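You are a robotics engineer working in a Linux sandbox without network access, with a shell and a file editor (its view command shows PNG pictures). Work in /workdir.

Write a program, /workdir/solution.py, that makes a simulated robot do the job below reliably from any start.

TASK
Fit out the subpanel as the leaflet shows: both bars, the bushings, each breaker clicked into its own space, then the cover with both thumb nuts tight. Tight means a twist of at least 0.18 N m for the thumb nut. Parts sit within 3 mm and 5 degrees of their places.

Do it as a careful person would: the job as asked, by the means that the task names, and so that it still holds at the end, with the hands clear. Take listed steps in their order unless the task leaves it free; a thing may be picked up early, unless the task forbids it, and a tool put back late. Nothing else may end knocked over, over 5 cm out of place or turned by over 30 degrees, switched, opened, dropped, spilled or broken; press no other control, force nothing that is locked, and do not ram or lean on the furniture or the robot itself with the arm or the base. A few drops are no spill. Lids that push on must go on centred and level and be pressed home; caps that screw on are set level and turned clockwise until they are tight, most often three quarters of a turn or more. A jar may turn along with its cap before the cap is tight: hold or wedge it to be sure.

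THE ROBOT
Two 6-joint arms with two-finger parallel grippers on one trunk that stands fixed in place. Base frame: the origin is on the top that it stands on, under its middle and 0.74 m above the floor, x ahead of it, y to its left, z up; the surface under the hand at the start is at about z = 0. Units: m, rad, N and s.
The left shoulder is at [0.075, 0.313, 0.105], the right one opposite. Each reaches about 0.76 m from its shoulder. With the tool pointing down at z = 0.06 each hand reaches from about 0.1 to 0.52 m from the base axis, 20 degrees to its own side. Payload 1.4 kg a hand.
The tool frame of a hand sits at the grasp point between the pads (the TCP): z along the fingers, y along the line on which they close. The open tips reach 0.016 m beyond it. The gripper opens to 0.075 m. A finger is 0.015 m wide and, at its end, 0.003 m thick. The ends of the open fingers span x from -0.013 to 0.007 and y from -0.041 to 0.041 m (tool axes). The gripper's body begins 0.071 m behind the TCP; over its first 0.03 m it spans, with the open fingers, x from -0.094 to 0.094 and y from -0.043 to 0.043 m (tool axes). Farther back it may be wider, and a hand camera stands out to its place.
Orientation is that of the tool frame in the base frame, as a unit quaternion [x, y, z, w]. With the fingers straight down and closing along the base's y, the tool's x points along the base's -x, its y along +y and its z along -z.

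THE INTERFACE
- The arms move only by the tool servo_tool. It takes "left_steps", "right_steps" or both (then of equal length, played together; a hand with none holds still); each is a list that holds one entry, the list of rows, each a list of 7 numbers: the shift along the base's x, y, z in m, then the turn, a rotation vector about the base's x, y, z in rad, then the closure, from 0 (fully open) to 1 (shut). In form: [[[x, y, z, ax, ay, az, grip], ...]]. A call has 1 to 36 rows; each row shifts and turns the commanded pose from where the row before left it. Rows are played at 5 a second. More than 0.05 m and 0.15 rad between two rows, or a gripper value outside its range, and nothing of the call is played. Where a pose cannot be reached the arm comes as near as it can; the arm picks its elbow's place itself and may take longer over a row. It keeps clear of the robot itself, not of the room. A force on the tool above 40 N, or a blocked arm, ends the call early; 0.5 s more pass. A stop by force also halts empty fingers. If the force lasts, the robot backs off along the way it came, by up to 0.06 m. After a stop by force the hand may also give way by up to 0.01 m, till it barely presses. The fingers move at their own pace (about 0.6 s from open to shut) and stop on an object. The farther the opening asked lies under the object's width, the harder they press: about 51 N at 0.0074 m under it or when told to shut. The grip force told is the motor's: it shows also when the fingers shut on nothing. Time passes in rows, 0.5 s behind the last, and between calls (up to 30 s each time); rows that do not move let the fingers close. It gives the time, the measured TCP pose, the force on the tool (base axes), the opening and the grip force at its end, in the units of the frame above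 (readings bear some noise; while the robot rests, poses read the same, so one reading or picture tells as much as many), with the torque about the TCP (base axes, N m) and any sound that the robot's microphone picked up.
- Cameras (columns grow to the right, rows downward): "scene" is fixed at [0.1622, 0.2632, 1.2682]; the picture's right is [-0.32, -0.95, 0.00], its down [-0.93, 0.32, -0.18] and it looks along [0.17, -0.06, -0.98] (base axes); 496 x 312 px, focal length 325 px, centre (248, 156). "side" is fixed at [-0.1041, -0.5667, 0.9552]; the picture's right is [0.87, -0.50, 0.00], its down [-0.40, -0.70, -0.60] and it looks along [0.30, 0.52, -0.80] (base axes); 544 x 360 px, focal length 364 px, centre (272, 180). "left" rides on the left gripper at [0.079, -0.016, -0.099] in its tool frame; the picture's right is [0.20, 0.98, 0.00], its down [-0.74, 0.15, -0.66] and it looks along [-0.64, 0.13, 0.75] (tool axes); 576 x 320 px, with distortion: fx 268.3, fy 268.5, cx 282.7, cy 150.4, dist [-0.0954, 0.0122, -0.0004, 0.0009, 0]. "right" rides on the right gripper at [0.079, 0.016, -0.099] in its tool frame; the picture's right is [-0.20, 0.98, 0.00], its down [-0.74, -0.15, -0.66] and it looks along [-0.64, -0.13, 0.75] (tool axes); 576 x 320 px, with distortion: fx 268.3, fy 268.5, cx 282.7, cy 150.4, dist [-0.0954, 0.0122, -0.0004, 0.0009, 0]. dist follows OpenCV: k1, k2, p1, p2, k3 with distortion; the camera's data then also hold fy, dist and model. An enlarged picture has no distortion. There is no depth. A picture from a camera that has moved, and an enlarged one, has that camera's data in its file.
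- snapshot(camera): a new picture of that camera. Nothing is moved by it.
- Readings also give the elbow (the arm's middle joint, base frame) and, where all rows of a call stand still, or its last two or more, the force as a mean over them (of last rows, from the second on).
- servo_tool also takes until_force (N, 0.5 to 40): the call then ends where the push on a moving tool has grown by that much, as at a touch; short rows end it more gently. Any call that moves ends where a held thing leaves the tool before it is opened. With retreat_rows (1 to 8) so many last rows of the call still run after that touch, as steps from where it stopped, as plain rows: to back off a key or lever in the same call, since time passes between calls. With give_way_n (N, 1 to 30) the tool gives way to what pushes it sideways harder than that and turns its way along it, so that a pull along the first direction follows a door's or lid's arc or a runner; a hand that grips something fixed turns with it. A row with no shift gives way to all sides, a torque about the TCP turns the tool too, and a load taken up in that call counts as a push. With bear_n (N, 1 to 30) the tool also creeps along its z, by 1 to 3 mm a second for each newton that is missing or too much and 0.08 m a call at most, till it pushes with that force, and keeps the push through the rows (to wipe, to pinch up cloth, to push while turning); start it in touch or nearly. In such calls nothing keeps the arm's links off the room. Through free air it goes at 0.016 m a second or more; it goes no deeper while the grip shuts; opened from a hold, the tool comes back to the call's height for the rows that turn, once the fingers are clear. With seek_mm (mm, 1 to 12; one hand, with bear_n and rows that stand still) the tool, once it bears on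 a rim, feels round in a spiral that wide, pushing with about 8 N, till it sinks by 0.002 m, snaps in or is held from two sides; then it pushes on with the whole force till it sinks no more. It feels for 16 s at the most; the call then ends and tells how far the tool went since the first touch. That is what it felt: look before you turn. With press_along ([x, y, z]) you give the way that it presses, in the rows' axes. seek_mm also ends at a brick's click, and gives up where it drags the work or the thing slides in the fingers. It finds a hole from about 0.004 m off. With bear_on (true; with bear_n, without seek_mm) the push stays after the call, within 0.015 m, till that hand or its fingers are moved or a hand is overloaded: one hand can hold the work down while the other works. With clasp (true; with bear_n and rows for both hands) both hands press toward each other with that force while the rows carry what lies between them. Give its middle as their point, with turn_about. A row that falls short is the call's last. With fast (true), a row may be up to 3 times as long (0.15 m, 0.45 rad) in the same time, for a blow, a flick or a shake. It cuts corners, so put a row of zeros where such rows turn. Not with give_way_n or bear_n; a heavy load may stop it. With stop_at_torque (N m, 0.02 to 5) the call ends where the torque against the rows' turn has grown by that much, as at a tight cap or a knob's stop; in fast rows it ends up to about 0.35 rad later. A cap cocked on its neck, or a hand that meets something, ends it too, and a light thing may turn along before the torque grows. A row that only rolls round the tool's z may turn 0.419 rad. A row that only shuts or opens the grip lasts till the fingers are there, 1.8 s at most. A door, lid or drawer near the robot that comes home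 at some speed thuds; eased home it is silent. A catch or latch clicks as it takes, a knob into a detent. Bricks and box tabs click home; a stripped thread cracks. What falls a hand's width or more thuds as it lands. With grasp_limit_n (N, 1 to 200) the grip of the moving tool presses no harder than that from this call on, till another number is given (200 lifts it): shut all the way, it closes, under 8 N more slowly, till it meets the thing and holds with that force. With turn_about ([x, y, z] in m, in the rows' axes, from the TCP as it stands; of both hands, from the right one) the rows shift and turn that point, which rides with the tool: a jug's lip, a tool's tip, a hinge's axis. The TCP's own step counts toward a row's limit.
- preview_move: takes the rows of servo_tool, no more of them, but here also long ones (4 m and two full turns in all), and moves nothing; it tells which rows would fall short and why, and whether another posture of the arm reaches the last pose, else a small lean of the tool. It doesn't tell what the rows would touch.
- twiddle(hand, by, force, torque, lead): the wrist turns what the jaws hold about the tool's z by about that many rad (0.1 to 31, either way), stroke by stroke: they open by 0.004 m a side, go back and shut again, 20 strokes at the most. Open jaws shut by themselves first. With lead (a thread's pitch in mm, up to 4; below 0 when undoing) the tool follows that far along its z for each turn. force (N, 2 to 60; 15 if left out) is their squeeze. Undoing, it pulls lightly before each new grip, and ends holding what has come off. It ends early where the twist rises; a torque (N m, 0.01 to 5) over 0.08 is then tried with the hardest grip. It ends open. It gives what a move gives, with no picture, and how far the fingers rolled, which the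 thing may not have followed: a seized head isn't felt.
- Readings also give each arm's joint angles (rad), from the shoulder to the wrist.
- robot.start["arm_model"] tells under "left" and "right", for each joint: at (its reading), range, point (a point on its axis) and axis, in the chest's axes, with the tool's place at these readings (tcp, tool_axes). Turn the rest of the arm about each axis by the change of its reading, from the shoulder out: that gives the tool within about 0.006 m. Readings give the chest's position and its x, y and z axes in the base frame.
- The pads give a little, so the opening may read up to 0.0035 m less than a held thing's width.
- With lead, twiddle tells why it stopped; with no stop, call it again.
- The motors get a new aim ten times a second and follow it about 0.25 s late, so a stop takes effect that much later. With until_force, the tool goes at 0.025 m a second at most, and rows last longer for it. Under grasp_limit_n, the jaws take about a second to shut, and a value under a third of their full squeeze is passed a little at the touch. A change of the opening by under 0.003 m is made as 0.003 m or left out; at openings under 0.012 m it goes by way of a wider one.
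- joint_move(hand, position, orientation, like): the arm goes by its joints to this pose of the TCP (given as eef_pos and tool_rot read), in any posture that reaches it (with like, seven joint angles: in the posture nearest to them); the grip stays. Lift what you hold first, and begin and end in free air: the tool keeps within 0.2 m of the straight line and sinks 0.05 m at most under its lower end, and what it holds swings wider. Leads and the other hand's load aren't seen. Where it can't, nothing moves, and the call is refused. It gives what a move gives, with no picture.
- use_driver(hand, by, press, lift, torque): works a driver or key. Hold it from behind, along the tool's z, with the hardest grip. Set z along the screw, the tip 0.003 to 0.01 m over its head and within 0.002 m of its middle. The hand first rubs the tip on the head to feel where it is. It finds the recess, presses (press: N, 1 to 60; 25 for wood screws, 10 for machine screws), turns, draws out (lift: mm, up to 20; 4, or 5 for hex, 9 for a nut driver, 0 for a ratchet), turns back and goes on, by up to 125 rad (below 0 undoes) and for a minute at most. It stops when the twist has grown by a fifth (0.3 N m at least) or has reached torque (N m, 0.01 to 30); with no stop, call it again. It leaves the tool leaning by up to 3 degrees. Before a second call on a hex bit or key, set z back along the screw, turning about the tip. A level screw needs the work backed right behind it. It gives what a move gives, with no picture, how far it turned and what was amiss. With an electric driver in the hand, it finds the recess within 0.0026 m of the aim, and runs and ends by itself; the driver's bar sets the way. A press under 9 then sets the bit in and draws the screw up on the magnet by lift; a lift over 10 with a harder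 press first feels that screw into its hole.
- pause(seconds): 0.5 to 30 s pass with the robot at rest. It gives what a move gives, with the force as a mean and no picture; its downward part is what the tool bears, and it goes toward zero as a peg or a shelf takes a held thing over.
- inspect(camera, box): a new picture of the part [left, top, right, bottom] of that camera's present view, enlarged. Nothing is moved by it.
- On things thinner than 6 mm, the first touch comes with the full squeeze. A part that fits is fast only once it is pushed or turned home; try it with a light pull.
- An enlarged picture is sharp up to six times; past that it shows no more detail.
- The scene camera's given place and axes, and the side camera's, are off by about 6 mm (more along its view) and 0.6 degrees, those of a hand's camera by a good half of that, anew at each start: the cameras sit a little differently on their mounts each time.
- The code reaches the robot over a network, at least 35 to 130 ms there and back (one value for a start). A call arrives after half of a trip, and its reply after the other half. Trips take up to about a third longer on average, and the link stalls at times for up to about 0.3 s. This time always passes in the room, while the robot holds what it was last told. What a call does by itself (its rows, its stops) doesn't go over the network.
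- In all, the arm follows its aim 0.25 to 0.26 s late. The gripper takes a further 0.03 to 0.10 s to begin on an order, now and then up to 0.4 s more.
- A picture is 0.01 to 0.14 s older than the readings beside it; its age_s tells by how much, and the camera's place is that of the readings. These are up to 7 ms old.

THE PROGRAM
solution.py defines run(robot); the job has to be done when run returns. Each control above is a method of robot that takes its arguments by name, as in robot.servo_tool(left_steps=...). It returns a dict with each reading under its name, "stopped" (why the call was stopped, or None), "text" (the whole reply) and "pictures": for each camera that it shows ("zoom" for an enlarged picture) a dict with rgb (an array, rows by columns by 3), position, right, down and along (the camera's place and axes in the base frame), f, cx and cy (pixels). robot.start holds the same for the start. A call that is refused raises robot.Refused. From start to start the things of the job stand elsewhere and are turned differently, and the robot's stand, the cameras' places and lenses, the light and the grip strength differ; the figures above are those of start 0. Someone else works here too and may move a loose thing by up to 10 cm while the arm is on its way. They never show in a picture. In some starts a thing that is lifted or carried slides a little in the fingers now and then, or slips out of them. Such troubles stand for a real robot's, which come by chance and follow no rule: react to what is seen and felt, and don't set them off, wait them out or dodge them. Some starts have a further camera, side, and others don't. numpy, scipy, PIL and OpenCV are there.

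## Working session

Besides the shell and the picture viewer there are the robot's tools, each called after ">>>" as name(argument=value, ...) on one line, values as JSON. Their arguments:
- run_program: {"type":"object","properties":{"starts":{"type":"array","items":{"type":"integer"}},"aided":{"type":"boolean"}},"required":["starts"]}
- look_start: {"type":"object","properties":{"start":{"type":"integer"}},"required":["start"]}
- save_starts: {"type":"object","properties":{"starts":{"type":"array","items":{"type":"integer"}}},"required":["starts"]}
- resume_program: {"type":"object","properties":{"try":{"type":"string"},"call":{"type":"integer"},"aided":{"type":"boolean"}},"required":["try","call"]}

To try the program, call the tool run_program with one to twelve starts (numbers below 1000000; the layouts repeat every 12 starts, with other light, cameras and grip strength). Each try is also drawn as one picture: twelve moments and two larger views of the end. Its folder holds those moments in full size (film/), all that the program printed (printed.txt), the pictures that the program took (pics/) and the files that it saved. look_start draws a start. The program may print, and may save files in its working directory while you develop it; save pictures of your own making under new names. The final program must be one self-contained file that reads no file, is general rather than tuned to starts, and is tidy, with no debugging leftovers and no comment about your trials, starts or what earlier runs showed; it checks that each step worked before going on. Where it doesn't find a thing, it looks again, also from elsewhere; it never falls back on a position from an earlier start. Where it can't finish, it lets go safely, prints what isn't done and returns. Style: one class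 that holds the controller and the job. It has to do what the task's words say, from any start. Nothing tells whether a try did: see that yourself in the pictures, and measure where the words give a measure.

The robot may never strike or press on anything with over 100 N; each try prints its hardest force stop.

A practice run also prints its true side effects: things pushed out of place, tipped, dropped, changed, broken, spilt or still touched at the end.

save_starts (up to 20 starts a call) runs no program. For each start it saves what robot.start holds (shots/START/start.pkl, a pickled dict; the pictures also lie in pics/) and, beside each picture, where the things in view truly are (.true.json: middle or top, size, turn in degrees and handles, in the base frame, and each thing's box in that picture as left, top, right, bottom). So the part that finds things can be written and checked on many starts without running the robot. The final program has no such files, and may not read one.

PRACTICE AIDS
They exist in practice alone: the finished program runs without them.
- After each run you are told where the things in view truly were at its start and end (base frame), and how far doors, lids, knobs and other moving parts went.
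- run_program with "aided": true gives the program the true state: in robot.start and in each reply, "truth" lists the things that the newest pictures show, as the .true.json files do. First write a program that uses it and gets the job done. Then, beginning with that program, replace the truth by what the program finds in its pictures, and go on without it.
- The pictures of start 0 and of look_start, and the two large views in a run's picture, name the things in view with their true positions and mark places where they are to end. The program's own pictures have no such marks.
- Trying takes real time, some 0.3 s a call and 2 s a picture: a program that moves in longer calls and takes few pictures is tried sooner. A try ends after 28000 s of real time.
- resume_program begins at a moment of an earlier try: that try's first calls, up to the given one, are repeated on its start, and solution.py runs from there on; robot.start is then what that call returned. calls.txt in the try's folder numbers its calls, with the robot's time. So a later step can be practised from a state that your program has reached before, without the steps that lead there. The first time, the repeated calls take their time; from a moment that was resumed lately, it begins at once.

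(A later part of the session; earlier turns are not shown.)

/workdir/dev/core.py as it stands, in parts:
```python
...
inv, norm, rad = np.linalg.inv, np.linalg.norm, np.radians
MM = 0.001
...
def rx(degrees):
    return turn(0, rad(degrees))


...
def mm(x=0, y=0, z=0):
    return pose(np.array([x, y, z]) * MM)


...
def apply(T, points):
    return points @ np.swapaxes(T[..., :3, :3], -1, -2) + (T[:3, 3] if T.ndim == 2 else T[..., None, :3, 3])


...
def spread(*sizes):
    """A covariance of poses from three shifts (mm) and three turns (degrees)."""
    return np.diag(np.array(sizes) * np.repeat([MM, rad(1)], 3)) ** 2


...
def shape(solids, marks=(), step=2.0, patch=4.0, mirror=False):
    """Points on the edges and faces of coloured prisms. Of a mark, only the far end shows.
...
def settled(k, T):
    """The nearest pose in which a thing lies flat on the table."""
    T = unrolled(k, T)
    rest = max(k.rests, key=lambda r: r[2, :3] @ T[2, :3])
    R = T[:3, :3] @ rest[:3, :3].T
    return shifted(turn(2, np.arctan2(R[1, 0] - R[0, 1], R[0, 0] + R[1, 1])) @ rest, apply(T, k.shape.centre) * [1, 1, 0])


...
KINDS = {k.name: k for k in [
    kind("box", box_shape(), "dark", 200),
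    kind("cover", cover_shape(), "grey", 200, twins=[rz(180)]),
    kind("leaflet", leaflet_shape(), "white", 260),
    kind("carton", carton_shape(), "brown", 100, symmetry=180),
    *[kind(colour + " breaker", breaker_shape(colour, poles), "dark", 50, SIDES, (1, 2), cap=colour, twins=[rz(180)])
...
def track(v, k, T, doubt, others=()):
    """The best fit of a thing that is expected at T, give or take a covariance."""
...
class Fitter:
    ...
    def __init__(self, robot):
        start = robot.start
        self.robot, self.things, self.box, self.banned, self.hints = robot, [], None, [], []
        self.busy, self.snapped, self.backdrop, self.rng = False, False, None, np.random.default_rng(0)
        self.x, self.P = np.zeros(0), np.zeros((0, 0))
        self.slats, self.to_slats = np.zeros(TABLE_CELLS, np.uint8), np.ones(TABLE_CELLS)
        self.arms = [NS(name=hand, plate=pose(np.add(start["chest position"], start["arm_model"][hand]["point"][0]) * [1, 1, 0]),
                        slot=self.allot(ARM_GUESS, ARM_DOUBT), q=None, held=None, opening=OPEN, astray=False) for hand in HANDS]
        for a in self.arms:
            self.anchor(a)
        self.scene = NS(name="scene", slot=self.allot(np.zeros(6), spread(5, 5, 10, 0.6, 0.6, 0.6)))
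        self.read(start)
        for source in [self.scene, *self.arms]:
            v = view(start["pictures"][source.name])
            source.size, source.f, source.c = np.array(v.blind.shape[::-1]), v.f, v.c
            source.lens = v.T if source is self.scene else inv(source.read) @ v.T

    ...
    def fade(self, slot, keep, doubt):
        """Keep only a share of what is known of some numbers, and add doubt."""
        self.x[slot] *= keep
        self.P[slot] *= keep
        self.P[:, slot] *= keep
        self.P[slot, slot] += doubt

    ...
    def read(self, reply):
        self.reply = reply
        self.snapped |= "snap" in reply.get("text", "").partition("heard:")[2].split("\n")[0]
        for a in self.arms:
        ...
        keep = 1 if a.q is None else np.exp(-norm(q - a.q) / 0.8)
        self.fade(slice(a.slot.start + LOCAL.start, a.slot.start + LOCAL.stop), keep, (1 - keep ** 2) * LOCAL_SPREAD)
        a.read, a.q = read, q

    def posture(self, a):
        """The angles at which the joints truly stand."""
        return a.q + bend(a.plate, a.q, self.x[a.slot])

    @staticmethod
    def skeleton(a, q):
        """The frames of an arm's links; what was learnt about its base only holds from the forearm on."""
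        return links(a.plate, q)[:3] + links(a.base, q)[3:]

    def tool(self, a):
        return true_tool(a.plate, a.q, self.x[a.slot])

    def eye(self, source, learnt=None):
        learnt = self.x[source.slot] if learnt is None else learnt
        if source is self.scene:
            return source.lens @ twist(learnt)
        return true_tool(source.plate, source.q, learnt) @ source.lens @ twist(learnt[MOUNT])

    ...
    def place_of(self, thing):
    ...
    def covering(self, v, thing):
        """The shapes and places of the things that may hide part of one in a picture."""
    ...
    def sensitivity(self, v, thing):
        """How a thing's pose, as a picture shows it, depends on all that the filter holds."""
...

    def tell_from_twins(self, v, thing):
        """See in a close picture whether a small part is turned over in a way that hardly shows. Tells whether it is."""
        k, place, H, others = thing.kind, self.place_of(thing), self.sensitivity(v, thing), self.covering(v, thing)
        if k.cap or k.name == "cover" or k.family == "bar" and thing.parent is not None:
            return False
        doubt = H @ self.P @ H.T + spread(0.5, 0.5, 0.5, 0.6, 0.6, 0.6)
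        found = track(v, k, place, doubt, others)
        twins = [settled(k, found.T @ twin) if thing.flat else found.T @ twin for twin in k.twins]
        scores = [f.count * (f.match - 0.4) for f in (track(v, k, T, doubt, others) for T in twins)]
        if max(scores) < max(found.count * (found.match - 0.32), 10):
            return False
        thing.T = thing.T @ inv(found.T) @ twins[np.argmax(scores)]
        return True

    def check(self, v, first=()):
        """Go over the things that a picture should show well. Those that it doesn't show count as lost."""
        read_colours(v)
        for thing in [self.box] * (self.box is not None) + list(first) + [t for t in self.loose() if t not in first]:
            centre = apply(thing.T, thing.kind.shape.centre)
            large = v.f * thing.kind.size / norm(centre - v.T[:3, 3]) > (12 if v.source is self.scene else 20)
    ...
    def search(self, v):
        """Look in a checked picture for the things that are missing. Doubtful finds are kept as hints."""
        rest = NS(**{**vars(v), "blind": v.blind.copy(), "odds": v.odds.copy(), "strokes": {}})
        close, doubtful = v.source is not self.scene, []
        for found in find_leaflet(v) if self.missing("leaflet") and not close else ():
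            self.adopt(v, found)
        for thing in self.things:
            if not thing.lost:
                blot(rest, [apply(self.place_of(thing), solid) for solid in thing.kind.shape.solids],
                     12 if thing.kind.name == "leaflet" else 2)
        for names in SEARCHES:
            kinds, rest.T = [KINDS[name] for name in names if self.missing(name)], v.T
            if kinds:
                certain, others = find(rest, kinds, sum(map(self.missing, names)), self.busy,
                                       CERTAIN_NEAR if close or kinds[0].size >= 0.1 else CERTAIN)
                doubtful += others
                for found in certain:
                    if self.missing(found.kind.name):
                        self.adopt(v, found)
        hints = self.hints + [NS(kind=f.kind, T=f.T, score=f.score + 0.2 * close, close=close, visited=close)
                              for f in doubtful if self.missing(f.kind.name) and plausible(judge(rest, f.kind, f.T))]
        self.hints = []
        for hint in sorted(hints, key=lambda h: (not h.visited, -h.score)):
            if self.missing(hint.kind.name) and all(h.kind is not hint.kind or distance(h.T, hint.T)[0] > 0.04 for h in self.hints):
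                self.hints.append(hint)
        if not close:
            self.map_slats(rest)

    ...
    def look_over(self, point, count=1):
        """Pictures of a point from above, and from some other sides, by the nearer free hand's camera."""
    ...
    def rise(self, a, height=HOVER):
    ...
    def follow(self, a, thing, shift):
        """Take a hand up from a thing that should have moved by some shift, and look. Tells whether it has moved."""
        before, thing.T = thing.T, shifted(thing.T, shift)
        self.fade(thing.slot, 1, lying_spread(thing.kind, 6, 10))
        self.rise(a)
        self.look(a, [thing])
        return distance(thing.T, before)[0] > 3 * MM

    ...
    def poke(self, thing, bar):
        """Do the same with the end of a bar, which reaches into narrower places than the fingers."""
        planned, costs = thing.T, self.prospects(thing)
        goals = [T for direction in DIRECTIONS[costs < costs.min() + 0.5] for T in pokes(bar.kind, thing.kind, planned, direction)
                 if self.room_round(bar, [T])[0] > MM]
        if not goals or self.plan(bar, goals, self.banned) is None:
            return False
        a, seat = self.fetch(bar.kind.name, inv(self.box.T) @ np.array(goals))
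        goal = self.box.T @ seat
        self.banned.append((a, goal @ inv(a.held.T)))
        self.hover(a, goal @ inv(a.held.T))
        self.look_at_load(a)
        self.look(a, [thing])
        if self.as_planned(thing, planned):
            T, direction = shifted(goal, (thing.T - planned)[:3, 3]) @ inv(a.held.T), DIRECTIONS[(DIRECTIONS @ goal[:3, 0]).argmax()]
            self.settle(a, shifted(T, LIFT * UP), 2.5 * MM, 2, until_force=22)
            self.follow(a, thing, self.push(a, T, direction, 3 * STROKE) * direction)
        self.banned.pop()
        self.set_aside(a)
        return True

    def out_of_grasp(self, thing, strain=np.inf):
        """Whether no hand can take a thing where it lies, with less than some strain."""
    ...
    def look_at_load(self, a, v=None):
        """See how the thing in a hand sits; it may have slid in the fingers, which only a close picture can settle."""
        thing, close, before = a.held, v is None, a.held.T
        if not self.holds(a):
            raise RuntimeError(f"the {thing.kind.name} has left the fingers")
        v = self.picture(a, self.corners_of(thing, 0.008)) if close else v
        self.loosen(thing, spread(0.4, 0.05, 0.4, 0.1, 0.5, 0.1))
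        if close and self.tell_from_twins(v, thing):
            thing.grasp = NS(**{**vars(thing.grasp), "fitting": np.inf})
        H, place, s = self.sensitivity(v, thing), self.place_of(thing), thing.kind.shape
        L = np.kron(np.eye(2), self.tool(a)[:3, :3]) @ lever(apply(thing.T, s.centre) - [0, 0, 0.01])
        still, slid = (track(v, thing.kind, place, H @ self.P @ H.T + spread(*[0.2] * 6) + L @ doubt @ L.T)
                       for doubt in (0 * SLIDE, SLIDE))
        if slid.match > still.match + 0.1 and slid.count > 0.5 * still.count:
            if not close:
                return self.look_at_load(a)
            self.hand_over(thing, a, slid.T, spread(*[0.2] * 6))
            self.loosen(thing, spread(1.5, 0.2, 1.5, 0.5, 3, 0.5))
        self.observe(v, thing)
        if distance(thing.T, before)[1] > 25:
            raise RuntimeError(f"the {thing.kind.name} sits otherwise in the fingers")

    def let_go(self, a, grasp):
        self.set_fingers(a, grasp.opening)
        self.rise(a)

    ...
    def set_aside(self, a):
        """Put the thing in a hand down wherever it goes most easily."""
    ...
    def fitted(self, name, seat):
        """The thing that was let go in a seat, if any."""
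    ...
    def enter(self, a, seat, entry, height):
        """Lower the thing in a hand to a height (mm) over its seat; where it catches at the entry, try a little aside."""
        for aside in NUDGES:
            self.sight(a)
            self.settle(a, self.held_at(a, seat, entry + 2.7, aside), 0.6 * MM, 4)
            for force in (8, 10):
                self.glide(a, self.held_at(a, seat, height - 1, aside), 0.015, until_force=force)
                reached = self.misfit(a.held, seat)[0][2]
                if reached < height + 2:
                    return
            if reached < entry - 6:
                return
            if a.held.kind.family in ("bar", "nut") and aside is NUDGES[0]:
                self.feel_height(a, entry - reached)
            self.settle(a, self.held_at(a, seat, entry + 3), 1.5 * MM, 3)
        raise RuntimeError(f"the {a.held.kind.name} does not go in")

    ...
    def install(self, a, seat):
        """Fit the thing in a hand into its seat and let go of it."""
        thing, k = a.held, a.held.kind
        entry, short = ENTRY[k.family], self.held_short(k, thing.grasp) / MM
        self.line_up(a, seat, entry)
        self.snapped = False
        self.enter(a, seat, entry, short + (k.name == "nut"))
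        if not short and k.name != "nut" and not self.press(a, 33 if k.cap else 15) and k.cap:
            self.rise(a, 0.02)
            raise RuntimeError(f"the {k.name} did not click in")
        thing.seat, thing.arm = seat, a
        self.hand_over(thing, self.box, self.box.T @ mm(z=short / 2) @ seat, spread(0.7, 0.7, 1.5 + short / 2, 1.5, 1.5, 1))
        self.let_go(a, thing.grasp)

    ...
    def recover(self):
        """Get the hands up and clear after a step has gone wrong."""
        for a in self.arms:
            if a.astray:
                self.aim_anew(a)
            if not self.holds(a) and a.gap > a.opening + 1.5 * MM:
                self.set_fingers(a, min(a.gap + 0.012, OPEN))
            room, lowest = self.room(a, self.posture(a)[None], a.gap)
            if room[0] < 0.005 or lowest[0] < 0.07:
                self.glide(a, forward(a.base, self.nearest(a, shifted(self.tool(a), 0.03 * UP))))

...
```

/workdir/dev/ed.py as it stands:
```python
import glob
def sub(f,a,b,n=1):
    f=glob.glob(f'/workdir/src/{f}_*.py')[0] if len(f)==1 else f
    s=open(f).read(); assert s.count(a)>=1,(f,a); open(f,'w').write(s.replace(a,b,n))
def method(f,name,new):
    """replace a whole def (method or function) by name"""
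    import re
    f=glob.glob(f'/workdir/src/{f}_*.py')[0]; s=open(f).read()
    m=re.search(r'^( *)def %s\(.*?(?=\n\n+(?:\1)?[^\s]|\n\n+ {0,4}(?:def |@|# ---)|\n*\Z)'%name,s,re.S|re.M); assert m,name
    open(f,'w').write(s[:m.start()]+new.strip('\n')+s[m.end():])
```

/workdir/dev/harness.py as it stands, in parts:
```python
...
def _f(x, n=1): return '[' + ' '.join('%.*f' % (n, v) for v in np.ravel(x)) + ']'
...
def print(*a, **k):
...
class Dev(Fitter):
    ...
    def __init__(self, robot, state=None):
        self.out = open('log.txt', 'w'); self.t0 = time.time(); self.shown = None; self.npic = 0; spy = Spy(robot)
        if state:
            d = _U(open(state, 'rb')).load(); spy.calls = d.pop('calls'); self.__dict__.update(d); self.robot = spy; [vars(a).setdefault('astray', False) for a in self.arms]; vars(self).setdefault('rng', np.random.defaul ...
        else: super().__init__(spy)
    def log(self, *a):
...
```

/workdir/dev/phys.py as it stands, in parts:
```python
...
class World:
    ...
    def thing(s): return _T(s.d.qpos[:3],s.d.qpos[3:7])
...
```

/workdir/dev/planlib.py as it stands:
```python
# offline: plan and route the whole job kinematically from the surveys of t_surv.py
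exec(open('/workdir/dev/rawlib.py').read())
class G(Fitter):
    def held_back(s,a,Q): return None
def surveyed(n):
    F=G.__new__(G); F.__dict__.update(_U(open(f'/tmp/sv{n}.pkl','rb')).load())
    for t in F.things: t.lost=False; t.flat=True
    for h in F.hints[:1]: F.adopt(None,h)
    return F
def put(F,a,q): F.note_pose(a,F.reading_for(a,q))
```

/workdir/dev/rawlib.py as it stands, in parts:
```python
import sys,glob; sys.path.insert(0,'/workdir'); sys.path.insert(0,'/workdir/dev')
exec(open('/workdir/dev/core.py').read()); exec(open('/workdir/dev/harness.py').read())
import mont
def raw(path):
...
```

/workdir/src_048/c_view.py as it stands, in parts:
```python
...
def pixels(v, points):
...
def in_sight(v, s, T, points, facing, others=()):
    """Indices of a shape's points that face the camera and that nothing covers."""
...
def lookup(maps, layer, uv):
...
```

View /workdir/v/a.png

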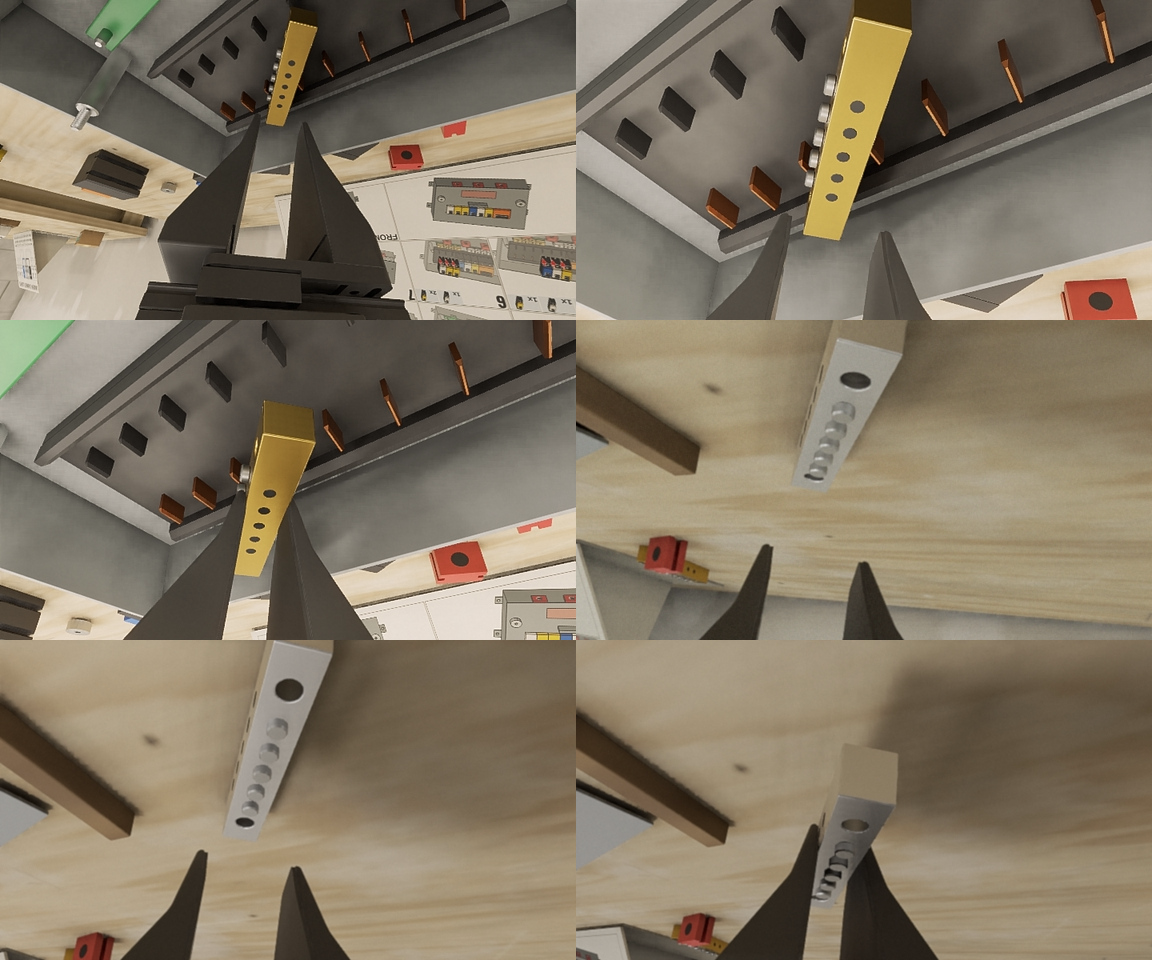

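```bash
cd /workdir/dev; export OMP_NUM_THREADS=1 OPENBLAS_NUM_THREADS=1; du -sh ../runs; grep -n "^def \|^[A-Z_]* =" ../src/c_view.py ../src/d_find.py | cut -d: -f3- | cut -c1-110; sed -n '/^def view/,/^def /p' ../src/c_view.py;  sed -n '/^def lookup/,/^def /p' ../src/c_view.py; sed -n '/^def seen_edges/,/^def track/p' ../src/c_view.py | head -40; sed -n 186,217p ../src/b_shapes.py
```

```text
14G	../runs
def view(picture, place=None):
def stitched(tiles):
def pixels(v, points):
def on_level(v, uv, height):
def paint(image, v, points, value=1):
def hidden(hulls, eye, points):
def in_sight(v, s, T, points, facing, others=()):
def seen_edges(v, s, T, others=()):
def edge_normals(v, s, T, i):
def steps_across(v, uv, n, reach):
def about(centre, x):
def apart(s, T, old):
def lever(arm):
def pixel_rates(v, points, centre):
def fit(v, s, T, doubt, reaches=(8, 5, 3, 2), others=(), prior=None):
def strokes(v, blur):
def lookup(maps, layer, uv):
def edge_scores(v, s, T, shifts, others=(), blur=1.5):
def grid(reach, step, axes=((1, 0, 0), (0, 1, 0))):
TONES = [("wood", (0.0, 0.0, 0.0), (0.05, 0.015, 0.033)), ("wood", (-0.15, 0.02, -0.04), (0.13, 0.022, 0.045))
ALIKE = [("grey", "white"), ("yellow", "brass")]
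def bare_wood(v, tone):
def read_colours(v):
def blot(v, bodies, grow=0):
def solids_of(thing):
def facing_spots(v, s, T, most=150):
def around(v, k, T):
def colour_scores(v, k, T, shifts):
def judge(v, k, T, others=()):
def toggle_vote(v, s, T, others=()):
def lying_spread(k, shift, swing):
def polish(v, k, T, reach, swing):
def search_at(v, k, seed, rests):
def seeds(v, k):
def plausible(found, cap=0.0):
def find(v, kinds, most, every_rest, certain):
PRINT = np.array([(-72, 195, 270, 290), (112, 188, 195, 245), (12, 88, 188, 235), (-88, -12, 188, 235), (-200,
def find_leaflet(v):
def track(v, k, T, doubt, others=()):
def relief(v, shapes):
def weigh_pixels(v, shapes, novel=None):
def likelihoods(views, ground, k, T, blur, count):
def locate(views, shapes, k, patch, rng):
def view(picture, place=None):
    """An undistorted picture with its camera; place overrides where the camera is said to be."""
    if place is None:
        axes = np.c_[picture["right"], picture["down"], picture["along"]]
        place = pose(picture["position"], Rotation.from_matrix(axes).as_matrix())
    rgb = np.asarray(picture["rgb"])
    return NS(rgb=rgb, T=place, f=picture["f"], c=np.array([picture["cx"], picture["cy"]]) - 0.5,
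              grey=cv2.GaussianBlur(np.sqrt(rgb.astype(np.float32) + 10) * 20, (0, 0), 0.8),
              blind=np.zeros(rgb.shape[:2], np.uint8), strokes={}, odds=None)


def stitched(tiles):
def lookup(maps, layer, uv):
    at = np.rint(uv).astype(int)
    return maps[layer, at[..., 1].clip(0, maps.shape[1] - 1), at[..., 0].clip(0, maps.shape[2] - 1)]


def edge_scores(v, s, T, shifts, others=(), blur=1.5):
def seen_edges(v, s, T, others=()):
    rays = apply(inv(T), v.T[:3, 3]) - s.edge
    one, two = (rays * s.side1).sum(1) > 0, (rays * s.side2).sum(1) > 0
    height = s.edge @ T[2, :3].round()
    telling = (height > height.max() - 3.7 * MM) | (np.arange(len(height)) % 3 == 0) | (not s.mirror)
    return in_sight(v, s, T, s.edge, np.where(s.rounded, one ^ two, one | two) & telling, others)


def edge_normals(v, s, T, i):
    uv = pixels(v, apply(T, s.edge[i]))
    t = pixels(v, apply(T, s.edge[i] + 1e-4 * s.along[i])) - uv
    t /= norm(t, axis=1)[:, None] + 1e-12
    return uv, np.c_[-t[:, 1], t[:, 0]]


def steps_across(v, uv, n, reach):
    """Offsets and strengths of the changes in colour on short lines across edges."""
    k = np.arange(-reach - 1, reach + 1.01, 0.5)
    profile = 0
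    for aside in (-1.5, 0, 1.5):
        grid = ((uv + aside * np.c_[n[:, 1], -n[:, 0]])[:, None] + k[:, None] * n[:, None]).astype(np.float32)
        profile = profile + cv2.remap(v.grey, grid[..., 0], grid[..., 1], cv2.INTER_LINEAR,
                                      borderMode=cv2.BORDER_REPLICATE) / 3
    change = norm(profile[:, 2:] - profile[:, :-2], axis=2)
    before, here, after = change[:, :-2], change[:, 1:-1], change[:, 2:]
    peak = (here >= before) & (here > after)
    offset = k[2:-2] + 0.25 * (before - after) / np.minimum(before - 2 * here + after, -1e-6)
    return np.where(peak, offset, 99), np.where(peak, here, 0)


def about(centre, x):
    """A shift and a turn about a point."""
    R = rot(x[3:])
    return pose(centre + x[:3] - R @ centre, R)


def apart(s, T, old):
    """The shift and the turn about its middle that bring a shape from an old pose to T."""
    return np.r_[apply(T, s.centre) - apply(old, s.centre), rotvec(T @ inv(old))]

    """Whether a pose is that of a thing on the bare table, or of the cover on its stand."""
    return max(np.divide(distance(unrolled(k, T), settled(k, T)), (0.016, 5) if k.name == "cover" else (0.005, 9))) < 1


def kind(name, s, key, size, rests=(), usual=(0,), symmetry=360, cap=None, twins=()):
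    """A sort of thing: its shape, main colour and rough size (mm), the ways it can lie, and turns that hardly show."""
    def yaws(rest, step):
        if name == "box":
            return range(-42, 43, step)
        return range(0, 360 if name == "nut" and abs(rests[rest][2, 2]) < 0.5 else symmetry, step)
    rests, body = [resting(s, turned) for turned in (np.eye(4), *rests)], 7.5 * MM * UP if "bar" in name else s.centre
    if name == "cover":
        rests = [shifted(rests[0], STAND * UP)]
    return NS(name=name, family=name.split()[-1], shape=s, key=key, size=size * MM, symmetry=symmetry, cap=cap,
              rests=rests, usual=usual, yaws=yaws, radius=norm(s.corners - s.centre, axis=1).max(),
              twins=[pose(body) @ turned @ pose(-body) for turned in twins])


SIDES = (rx(90), rx(-90), ry(90), ry(-90), rx(180))
KINDS = {k.name: k for k in [
    kind("box", box_shape(), "dark", 200),
    kind("cover", cover_shape(), "grey", 200, twins=[rz(180)]),
    kind("leaflet", leaflet_shape(), "white", 260),
    kind("carton", carton_shape(), "brown", 100, symmetry=180),
    *[kind(colour + " breaker", breaker_shape(colour, poles), "dark", 50, SIDES, (1, 2), cap=colour, twins=[rz(180)])
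      for colour, poles in (("orange", 2), ("yellow", 1), ("blue", 1), ("white", 1))],
    kind("bushing", bushing_shape(), "red", 22, SIDES, symmetry=180, twins=[rx(180), ry(90), ry(-90)]),
    kind("ground bar", bar_shape("brass"), "brass", 30, SIDES, symmetry=180, twins=[rx(90), rx(180), rx(-90)]),
    kind("neutral bar", bar_shape("grey"), "grey", 30, SIDES, symmetry=180, twins=[rx(90), rx(180), rx(-90)]),
    kind("nut", nut_shape(), "grey", 22, (rx(90), rx(180)), symmetry=1, twins=[rx(180)])]}
MASS = {"cover": 0.5, "breaker": 0.12, "bar": 0.1}
SLAB = shape([(block(-97, 97, -147, 147, 0, 20), "grey")], step=50, patch=50)
```

```bash
cd /workdir/dev; export OMP_NUM_THREADS=1 OPENBLAS_NUM_THREADS=1; df -h /workdir | tail -1; sed -n '/^def in_sight/,/^def seen_edges/p' ../src/c_view.py; cat > t_bar.py <<'EOF'
exec(open('/workdir/dev/rawlib.py').read())
import re
def marks(v,s,T,others=()):
    out=[]
    for roll in (0,90,180,270):
        F=mm(z=7.5)@rx(roll)@mm(z=7.5-0.5*(roll%180>0)); 
        for name,xs in (('end',np.r_[-34:-29.9:0.5]),('end',np.r_[30:34.1:0.5]),('mid',np.r_[-21:21.1:0.5])):
            P=apply(T@F,np.array([[(x,y,0) for y in (-5.2,-1,1,5.2)] for x in xs])*MM); uv=pixels(v,P)
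            ray=v.T[:3,3]-P.mean((0,1)); cos=(T@F)[:3,2]@ray/norm(ray)
            inside=((uv>0)&(uv<np.array(v.blind.shape[::-1])-1)).all(-1)&(lookup(v.blind[None],0,uv)==0); ok=inside.all(1)
            if cos>0.15 and ok.mean()>0.4:
                g=lookup(v.grey[None],0,uv[ok]); d=np.abs(g[:,1:3].mean(1)[:,None]-g[:,[0,3]]).max(2).min(1)
                out.append((roll,name,cos,np.percentile(d,80),norm(uv[0,0]-uv[0,3])))
    return out
rows=[]
for lg in sorted(glob.glob('/workdir/runs/0[345]*/log.txt')):
    d=lg[:-8]; L=open(lg).read().split('\n'); f=0
    for l in L:
        if ' PIC ' in l: f=float(l.split()[-1]) if 'scene' not in l else 0
        m=re.match(r' *(\d+) +\d+ +obs (neba|grba) (T|H) True .*tilt (\d+)',l)
        if m and f>330 and os.path.exists(f'{d}/raw/{m[1]}.pkl'):
            v=raw(f'{d}/raw/{m[1]}.pkl'); k=KINDS['neutral bar' if m[2]=='neba' else 'ground bar']
            th=[t for t in v.d.things if t[0] is k]
            if not th: continue
            T=track(v,k,th[0][1],th[0][3]+spread(*[.5]*6)).T; tilt=np.degrees(np.arccos(T[2,2].clip(-1,1)))
            good=abs(tilt-int(m[4]))<25
            rows+=[(d.split('/')[-1],int(m[1]),m[2],m[3],good,*r) for r in marks(v,k.shape,T)]
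pickle.dump(rows,open('/tmp/bars.pkl','wb')); print(len(rows))
for kind in ('neba','grba'):
  for where in 'TH':
    for rolls in ((0,),(90,270),(180,)):
      for name in ('end','mid'):
        for lo,hi in ((.15,.4),(.4,1)):
          x=[r[8] for r in rows if r[2]==kind and r[3]==where and r[4] and r[5] in rolls and r[6]==name and lo<r[7]<=hi]
          if len(x)>2: print(kind,where,rolls[0],name,lo,len(x),_f(np.percentile(x,[0,3,10,50,90,97,100]),0))
EOF
python3 t_bar.py
```

```text
/dev/vda        252G   16G   66G  19% /
def in_sight(v, s, T, points, facing, others=()):
    """Indices of a shape's points that face the camera and that nothing covers."""
    world = apply(T, points)
    uv = pixels(v, world)
    i = np.flatnonzero(facing & (uv > 3).all(1) & (uv < np.array(v.blind.shape[::-1]) - 4).all(1))
    i = i[v.blind[uv[i, 1].astype(int), uv[i, 0].astype(int)] == 0]
    for other, place in [(s, T), *others]:
        back = inv(place)
        i = i[~hidden(other.hulls, apply(back, v.T[:3, 3]), apply(back, world[i]))]
    return i


def seen_edges(v, s, T, others=()):
721
neba T 0 end 0.15 9 [20 22 27 50 89 92 94]
neba T 0 end 0.4 70 [12 35 86 112 138 152 196]
neba T 0 mid 0.15 3 [17 17 17 18 21 21 22]
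neba T 0 mid 0.4 38 [11 11 13 17 34 38 39]
neba T 90 end 0.15 4 [2 2 2 2 2 2 2]
neba T 90 end 0.4 5 [1 1 1 2 8 10 10]
neba T 90 mid 0.15 4 [50 52 58 78 91 95 96]
neba H 0 end 0.4 28 [16 16 17 25 50 93 94]
neba H 0 mid 0.4 9 [8 8 9 11 16 16 16]
neba H 90 end 0.15 3 [2 2 2 5 8 8 8]
grba T 0 end 0.15 4 [50 51 55 71 98 105 108]
grba T 0 end 0.4 179 [7 41 54 95 128 138 158]
grba T 0 mid 0.4 100 [21 62 71 82 90 93 96]
grba T 90 end 0.15 62 [1 2 2 4 6 7 14]
grba T 90 end 0.4 34 [1 1 2 2 3 3 6]
grba T 90 mid 0.15 32 [22 24 37 55 72 77 80]
grba T 90 mid 0.4 19 [66 68 71 78 88 97 99]
grba H 0 end 0.15 6 [42 43 48 56 59 61 62]
grba H 0 end 0.4 32 [18 21 23 37 55 61 126]
grba H 90 end 0.4 4 [2 2 2 4 6 6 6]
```

```bash
cd /workdir/dev; export OMP_NUM_THREADS=1 OPENBLAS_NUM_THREADS=1; cat > /tmp/e1.py <<'EOF'
import sys; sys.path.insert(0,'/workdir/dev')
from ed import *
sub('d','''def lying_spread(''','''def marks_vote(v, s, T, others=()):
    """How well a close picture shows the holes and screws of a bar on the faces that should have them, and only there."""
    vote = 0.0
    for roll, ends, middle in ((0, 1, 2), (90, -1, 2), (180, 1, -2), (270, -1, 2)):
        face = mm(z=7.5) @ rx(roll) @ mm(z=7.6)
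        for first, last, weight in ((-34, -30, ends), (30, 34, ends), (-21, 21, middle)):
            points = apply(face, np.array([(x, y, 0) for x in np.arange(first, last, 0.5) for y in (-5.2, -1, 1, 5.2)]) * MM)
            ray = apply(inv(T), v.T[:3, 3]) - points.mean(0)
            facing = face[:3, 2] @ ray / norm(ray)
            shown = np.isin(np.arange(len(points)), in_sight(v, NS(hulls=[]), T, points, facing > 0.15, others)).reshape(-1, 4).all(1)
            if shown.mean() > 0.4:
                tones = lookup(v.grey[None], 0, pixels(v, apply(T, points)).reshape(-1, 4, 2)[shown])
                contrast = np.abs(tones[:, 1:3].mean(1, keepdims=True) - tones[:, ::3]).max(2).min(1)
                vote += weight * min(2 * facing, 1) * np.clip(1.5 * np.log(np.percentile(contrast, 80) / 8 + 0.01), -1, 1)
    return vote


def lying_spread(''')
method('f','tell_from_twins','''
    def tell_from_twins(self, v, thing):
        """See in a close picture whether a small part is turned over in a way that hardly shows. Tells whether it is."""
        k, place, H, others = thing.kind, self.place_of(thing), self.sensitivity(v, thing), self.covering(v, thing)
        if k.cap or k.name == "cover":
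            return False
        doubt = H @ self.P @ H.T + spread(0.5, 0.5, 0.5, 0.6, 0.6, 0.6)
        found = track(v, k, place, doubt, others)
        twins = [settled(k, found.T @ twin) if thing.flat else found.T @ twin for twin in k.twins]
        scores = np.array([f.count * (f.match - 0.4) for f in (track(v, k, T, doubt, others) for T in twins)])
        least = max(found.count * (found.match - 0.32), 10)
        if k.family == "bar":
            scores += [100 * marks_vote(v, k.shape, found.T @ twin, others) for twin in k.twins]
            least += 100 * marks_vote(v, k.shape, found.T, others) + 50
        if scores.max() < least:
            return False
        thing.T = thing.T @ inv(found.T) @ twins[scores.argmax()]
        return True
''')
sub('d','def marks_vote(v, s, T, others=()):','def marks_vote(v, T, others=()):')
sub('f','marks_vote(v, k.shape, found.T @','marks_vote(v, found.T @'); sub('f','marks_vote(v, k.shape, found.T,','marks_vote(v, found.T,')
EOF
python3 /tmp/e1.py; sed -n '/^def hidden/,/^def in_sight/p' ../src/c_view.py; python3 mk.py harness x14 >/dev/null; cat > t_bar.py <<'EOF'
exec(open('/workdir/dev/rawlib.py').read())
import re
rows=[]
for lg in sorted(glob.glob('/workdir/runs/0[345]*/log.txt')):
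    d=lg[:-8]; L=open(lg).read().split('\n'); f=0
    for l in L:
        if ' PIC ' in l: f=float(l.split()[-1]) if 'scene' not in l else 0
        m=re.match(r' *(\d+) +\d+ +obs (neba|grba) (T|H) True .*tilt (\d+)',l)
        if m and f>330 and os.path.exists(f'{d}/raw/{m[1]}.pkl'):
            v=raw(f'{d}/raw/{m[1]}.pkl'); k=KINDS['neutral bar' if m[2]=='neba' else 'ground bar']
            th=[t for t in v.d.things if t[0] is k]
            if not th: continue
            T=track(v,k,th[0][1],th[0][3]+spread(*[.5]*6)).T; tilt=np.degrees(np.arccos(T[2,2].clip(-1,1)))
            good=abs(tilt-int(m[4]))<25; vs=[marks_vote(v,T@w) for w in [np.eye(4)]+k.twins]
            rows.append((m[2],m[3],good,vs[0]-max(vs[1:]),sum(abs(x) for x in vs)>0))
            if good and vs[0]-max(vs[1:])<-0.1 or not good: print(d[-13:],m[1],m[2],m[3],good,'%.0f'%tilt,m[4],_f(vs))
for kind in ('neba','grba'):
  for where in 'TH':
    x=[r[3] for r in rows if r[:3]==(kind,where,True) and r[4]]; print(kind,where,len(x),_f(np.percentile(x,[0,3,10,50,90,100])))
EOF
python3 t_bar.py
```

```text
def hidden(hulls, eye, points):
    rays = points - eye
    end = 1 - 0.6 * MM / norm(rays, axis=1)
    out = np.zeros(len(points), bool)
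    for hull in hulls:
        rate = rays @ hull[:, :3].T
        with np.errstate(divide="ignore", invalid="ignore"):
            t = -(hull[:, :3] @ eye + hull[:, 3] + 5e-5) / rate
        enter, leave = np.where(rate < 0, t, 0).max(1), np.where(rate > 0, t, 9).min(1)
        out |= (enter < leave) & (enter < end) & (leave > 0)
    return out


def in_sight(v, s, T, points, facing, others=()):
/033_start134 70 neba H True 20 6 [0.4 -0.4 0.4 0.5]
/033_start134 73 neba H True 1 17 [-0.5 0.5 -0.5 -1.7]
/039_start144 119 grba H False 8 88 [0.6 -0.6 0.6 -0.6]
/039_start144 122 grba H False 2 90 [-1.0 1.0 -1.0 1.0]
/039_start144 132 grba T False 1 90 [0.6 3.4 -3.4 3.4]
/039_start144 140 grba H False 1 90 [0.2 -0.2 0.2 -0.2]
/039_start144 695 grba H False 2 91 [0.7 -0.7 0.7 -0.7]
/042_start161 175 neba T False 12 80 [-2.1 -1.9 1.9 -1.9]
/042_start161 178 neba T False 170 80 [-0.6 0.6 -3.4 0.6]
/042_start161 423 grba T True 19 27 [1.8 2.2 -2.2 2.2]
/043_start156 93 neba T False 163 117 [-2.2 2.2 1.2 2.2]
/043_start156 142 neba T False 158 114 [-1.6 1.6 0.4 1.6]
/043_start158 133 grba T False 90 0 [0.0 0.0 0.0 4.0]
/045_start202 160 neba T False 180 0 [-0.0 0.0 3.6 0.0]
/045_start202 234 grba T False 0 180 [-0.0 -3.6 3.6 -3.6]
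/045_start202 241 grba H False 14 166 [0.0 0.0 0.0 0.0]
/045_start202 244 grba H False 1 178 [0.0 0.0 0.0 0.0]
/045_start202 255 grba T False 1 180 [0.0 -4.0 4.0 -4.0]
/045_start202 262 grba H False 1 180 [1.0 -1.0 1.0 -1.0]
/045_start203 111 neba T False 180 0 [-0.0 0.0 3.6 0.0]
/045_start210 130 grba T False 179 90 [-3.6 3.6 0.4 3.6]
048_start1000 109 neba T False 180 0 [-0.1 0.1 3.7 0.1]
048_start2001 109 neba T False 179 0 [0.6 -0.6 3.4 -0.6]
048_start2001 127 neba T False 179 0 [-0.1 0.1 3.6 0.1]
048_start2006 111 neba T False 180 0 [1.2 0.6 4.3 -1.2]
/048_start214 189 neba T False 180 0 [0.0 -0.0 3.4 -0.0]
/048_start214 195 neba H False 179 0 [0.0 0.0 0.0 0.0]
048_start3003 96 neba T False 171 72 [-4.0 4.0 0.0 4.0]
048_start3003 116 neba T False 179 90 [-3.2 3.2 0.4 3.2]
048_start3003 123 neba H False 179 89 [0.0 0.0 0.0 0.0]
048_start3003 264 grba T False 5 90 [0.0 4.0 -4.0 4.0]
048_start3003 270 grba H False 4 91 [1.0 -1.0 1.0 -1.0]
048_start3003 614 grba H False 2 91 [0.0 0.0 0.0 0.0]
/054_start214 99 neba T False 180 0 [0.0 -0.0 3.4 -0.0]
/054_start214 106 neba H False 180 0 [0.0 0.0 0.0 0.0]
/054_start238 99 neba T False 180 0 [-0.0 0.0 3.4 0.0]
neba T 45 [-0.0 0.0 1.2 3.6 4.0 4.0]
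neba H 38 [-1.0 -0.1 -0.0 0.0 0.0 0.0]
grba T 106 [-0.4 0.0 2.0 4.0 4.0 4.0]
grba H 42 [-0.0 -0.0 0.0 0.0 0.0 0.0]
```

```bash
cd /workdir/dev; export OMP_NUM_THREADS=1 OPENBLAS_NUM_THREADS=1; cat > /tmp/e1.py <<'EOF'
import sys; sys.path.insert(0,'/workdir/dev')
from ed import *
sub('f','''            scores += [100 * marks_vote(v, found.T @ twin, others) for twin in k.twins]
            least += 100 * marks_vote(v, found.T, others) + 50
''','''            scores += [300 * marks_vote(v, found.T @ twin, others) for twin in k.twins]
            least += 300 * marks_vote(v, found.T, others) + 150
''')
sub('f','sum(map(self.missing, names)), self.busy,','sum(map(self.missing, names)), self.troubled,')
sub('f','''        self.busy, self.snapped, self.backdrop, self.rng = False, False, None, np.random.default_rng(0)
''','''        self.busy, self.troubled, self.snapped, self.backdrop, self.rng = False, False, False, None, np.random.default_rng(0)
''')
sub('h','''after a step has gone wrong."""
''','''after a step has gone wrong. From now on things may lie any way up."""
        self.troubled = True
''')
sub('h','''            thing.grasp = NS(**{**vars(thing.grasp), "fitting": np.inf})
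''','''            self.distrust(thing)
''')
sub('h','''    def let_go(self''','''    @staticmethod
    def distrust(thing):
        """Have a held thing put down, looked at and picked up anew before it is fitted."""
        thing.grasp = NS(**{**vars(thing.grasp), "fitting": np.inf})

    def let_go(self''')
sub('h','''        raise RuntimeError(f"the {a.held.kind.name} does not go in")''','''        self.distrust(a.held)
        raise RuntimeError(f"the {a.held.kind.name} does not go in")''')
sub('h','''            self.rise(a, 0.02)
''','''            self.distrust(thing)
            self.rise(a, 0.02)
''')
sub('h','''        self.fade(thing.slot, 1, lying_spread(thing.kind, 6, 10))
''','''        self.fade(thing.slot, 1, lying_spread(thing.kind, 3 + 0.15 * norm(shift) / MM, 10))
''')
sub('h','''        self.set_aside(a)
        return True
''','''        self.set_aside(a)
        self.look_over(thing.T[:3, 3])
        return True
''')
sub('/workdir/dev/harness.py',"vars(self).setdefault('backdrop', None);","vars(self).setdefault('backdrop', None); vars(self).setdefault('troubled', True);")
EOF
python3 /tmp/e1.py; grep -n "busy" fish.py planlib.py loclib.py t_plan.py | head; cd ../runs; grep -E "STEP|TAKE|PUT|TROUBLE|TWIN|ADOPT|DROP|SLID|DRAG|MARK" 048_start1000/log.txt | awk '/STEP fitting the white/{n++} n>=2' | cut -c1-170 | head -50
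```

```text
fish.py:45:    F=Sim.__new__(Sim); F.__dict__.update(_U(open(f'/tmp/sv{layout}.pkl','rb')).load()); F.rng=np.random.default_rng(seed); F.luck=np.random.default_rng(seed); F.story=[]; F.t0=time.process_time(); F.active=None; F.worst=0; F.robot=_R(); F.banned=[]; F.busy=True
 939  1278 STEP fitting the white breaker
 956  1298   ADOPT white breaker [212 -370 87] up [-0.2 -1.0 -0.0] score 1.13
 956  1298 TAKE white breaker right axis 0  lean 16 [212 -370 87]
 960  1307 TAKE white breaker right axis 2 odd lean 10 [223 -366 80]
 971  1326 !! TROUBLE fitting the white breaker RuntimeError('the fingers did not close on the white breaker')
 988  1345   ADOPT white breaker [211 -370 87] up [-0.2 -1.0 -0.0] score 1.09
 988  1345 TAKE white breaker right axis 0  lean 16 [211 -370 87]
 992  1354 TAKE white breaker right axis 0  lean 10 [223 -367 80]
1001  1365 !! TROUBLE fitting the white breaker RuntimeError('the fingers did not close on the white breaker')
1018  1387   ADOPT white breaker [211 -371 88] up [-0.2 -1.0 -0.0] score 1.12
1018  1387 TAKE white breaker right axis 0  lean 17 [211 -371 88]
1022  1397 TAKE white breaker right axis 0  lean 11 [222 -366 81]
1031  1411 !! TROUBLE fitting the white breaker RuntimeError('the fingers did not close on the white breaker')
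1048  1432   ADOPT white breaker [215 -368 77] up [-0.1 -1.0 0.2] score 0.99
1048  1432 TAKE white breaker right axis 2 odd lean 13 [215 -368 77]
1052  1446 TAKE white breaker right axis 0  lean 15 [219 -376 81]
1056  1453 TAKE white breaker right axis 0  lean 15 [218 -376 80]
1065  1464 !! TROUBLE fitting the white breaker RuntimeError('the fingers did not close on the white breaker')
1065  1464 == MARK FAILED fitting the white breaker real 1717 cpu 276 pics 477 rss 807
1065  1464 STEP withdrawing
1067  1470 == MARK done withdrawing real 1721 cpu 277 pics 477 rss 807
1067  1470 == MARK end real 1721 cpu 277 pics 477 rss 807
```

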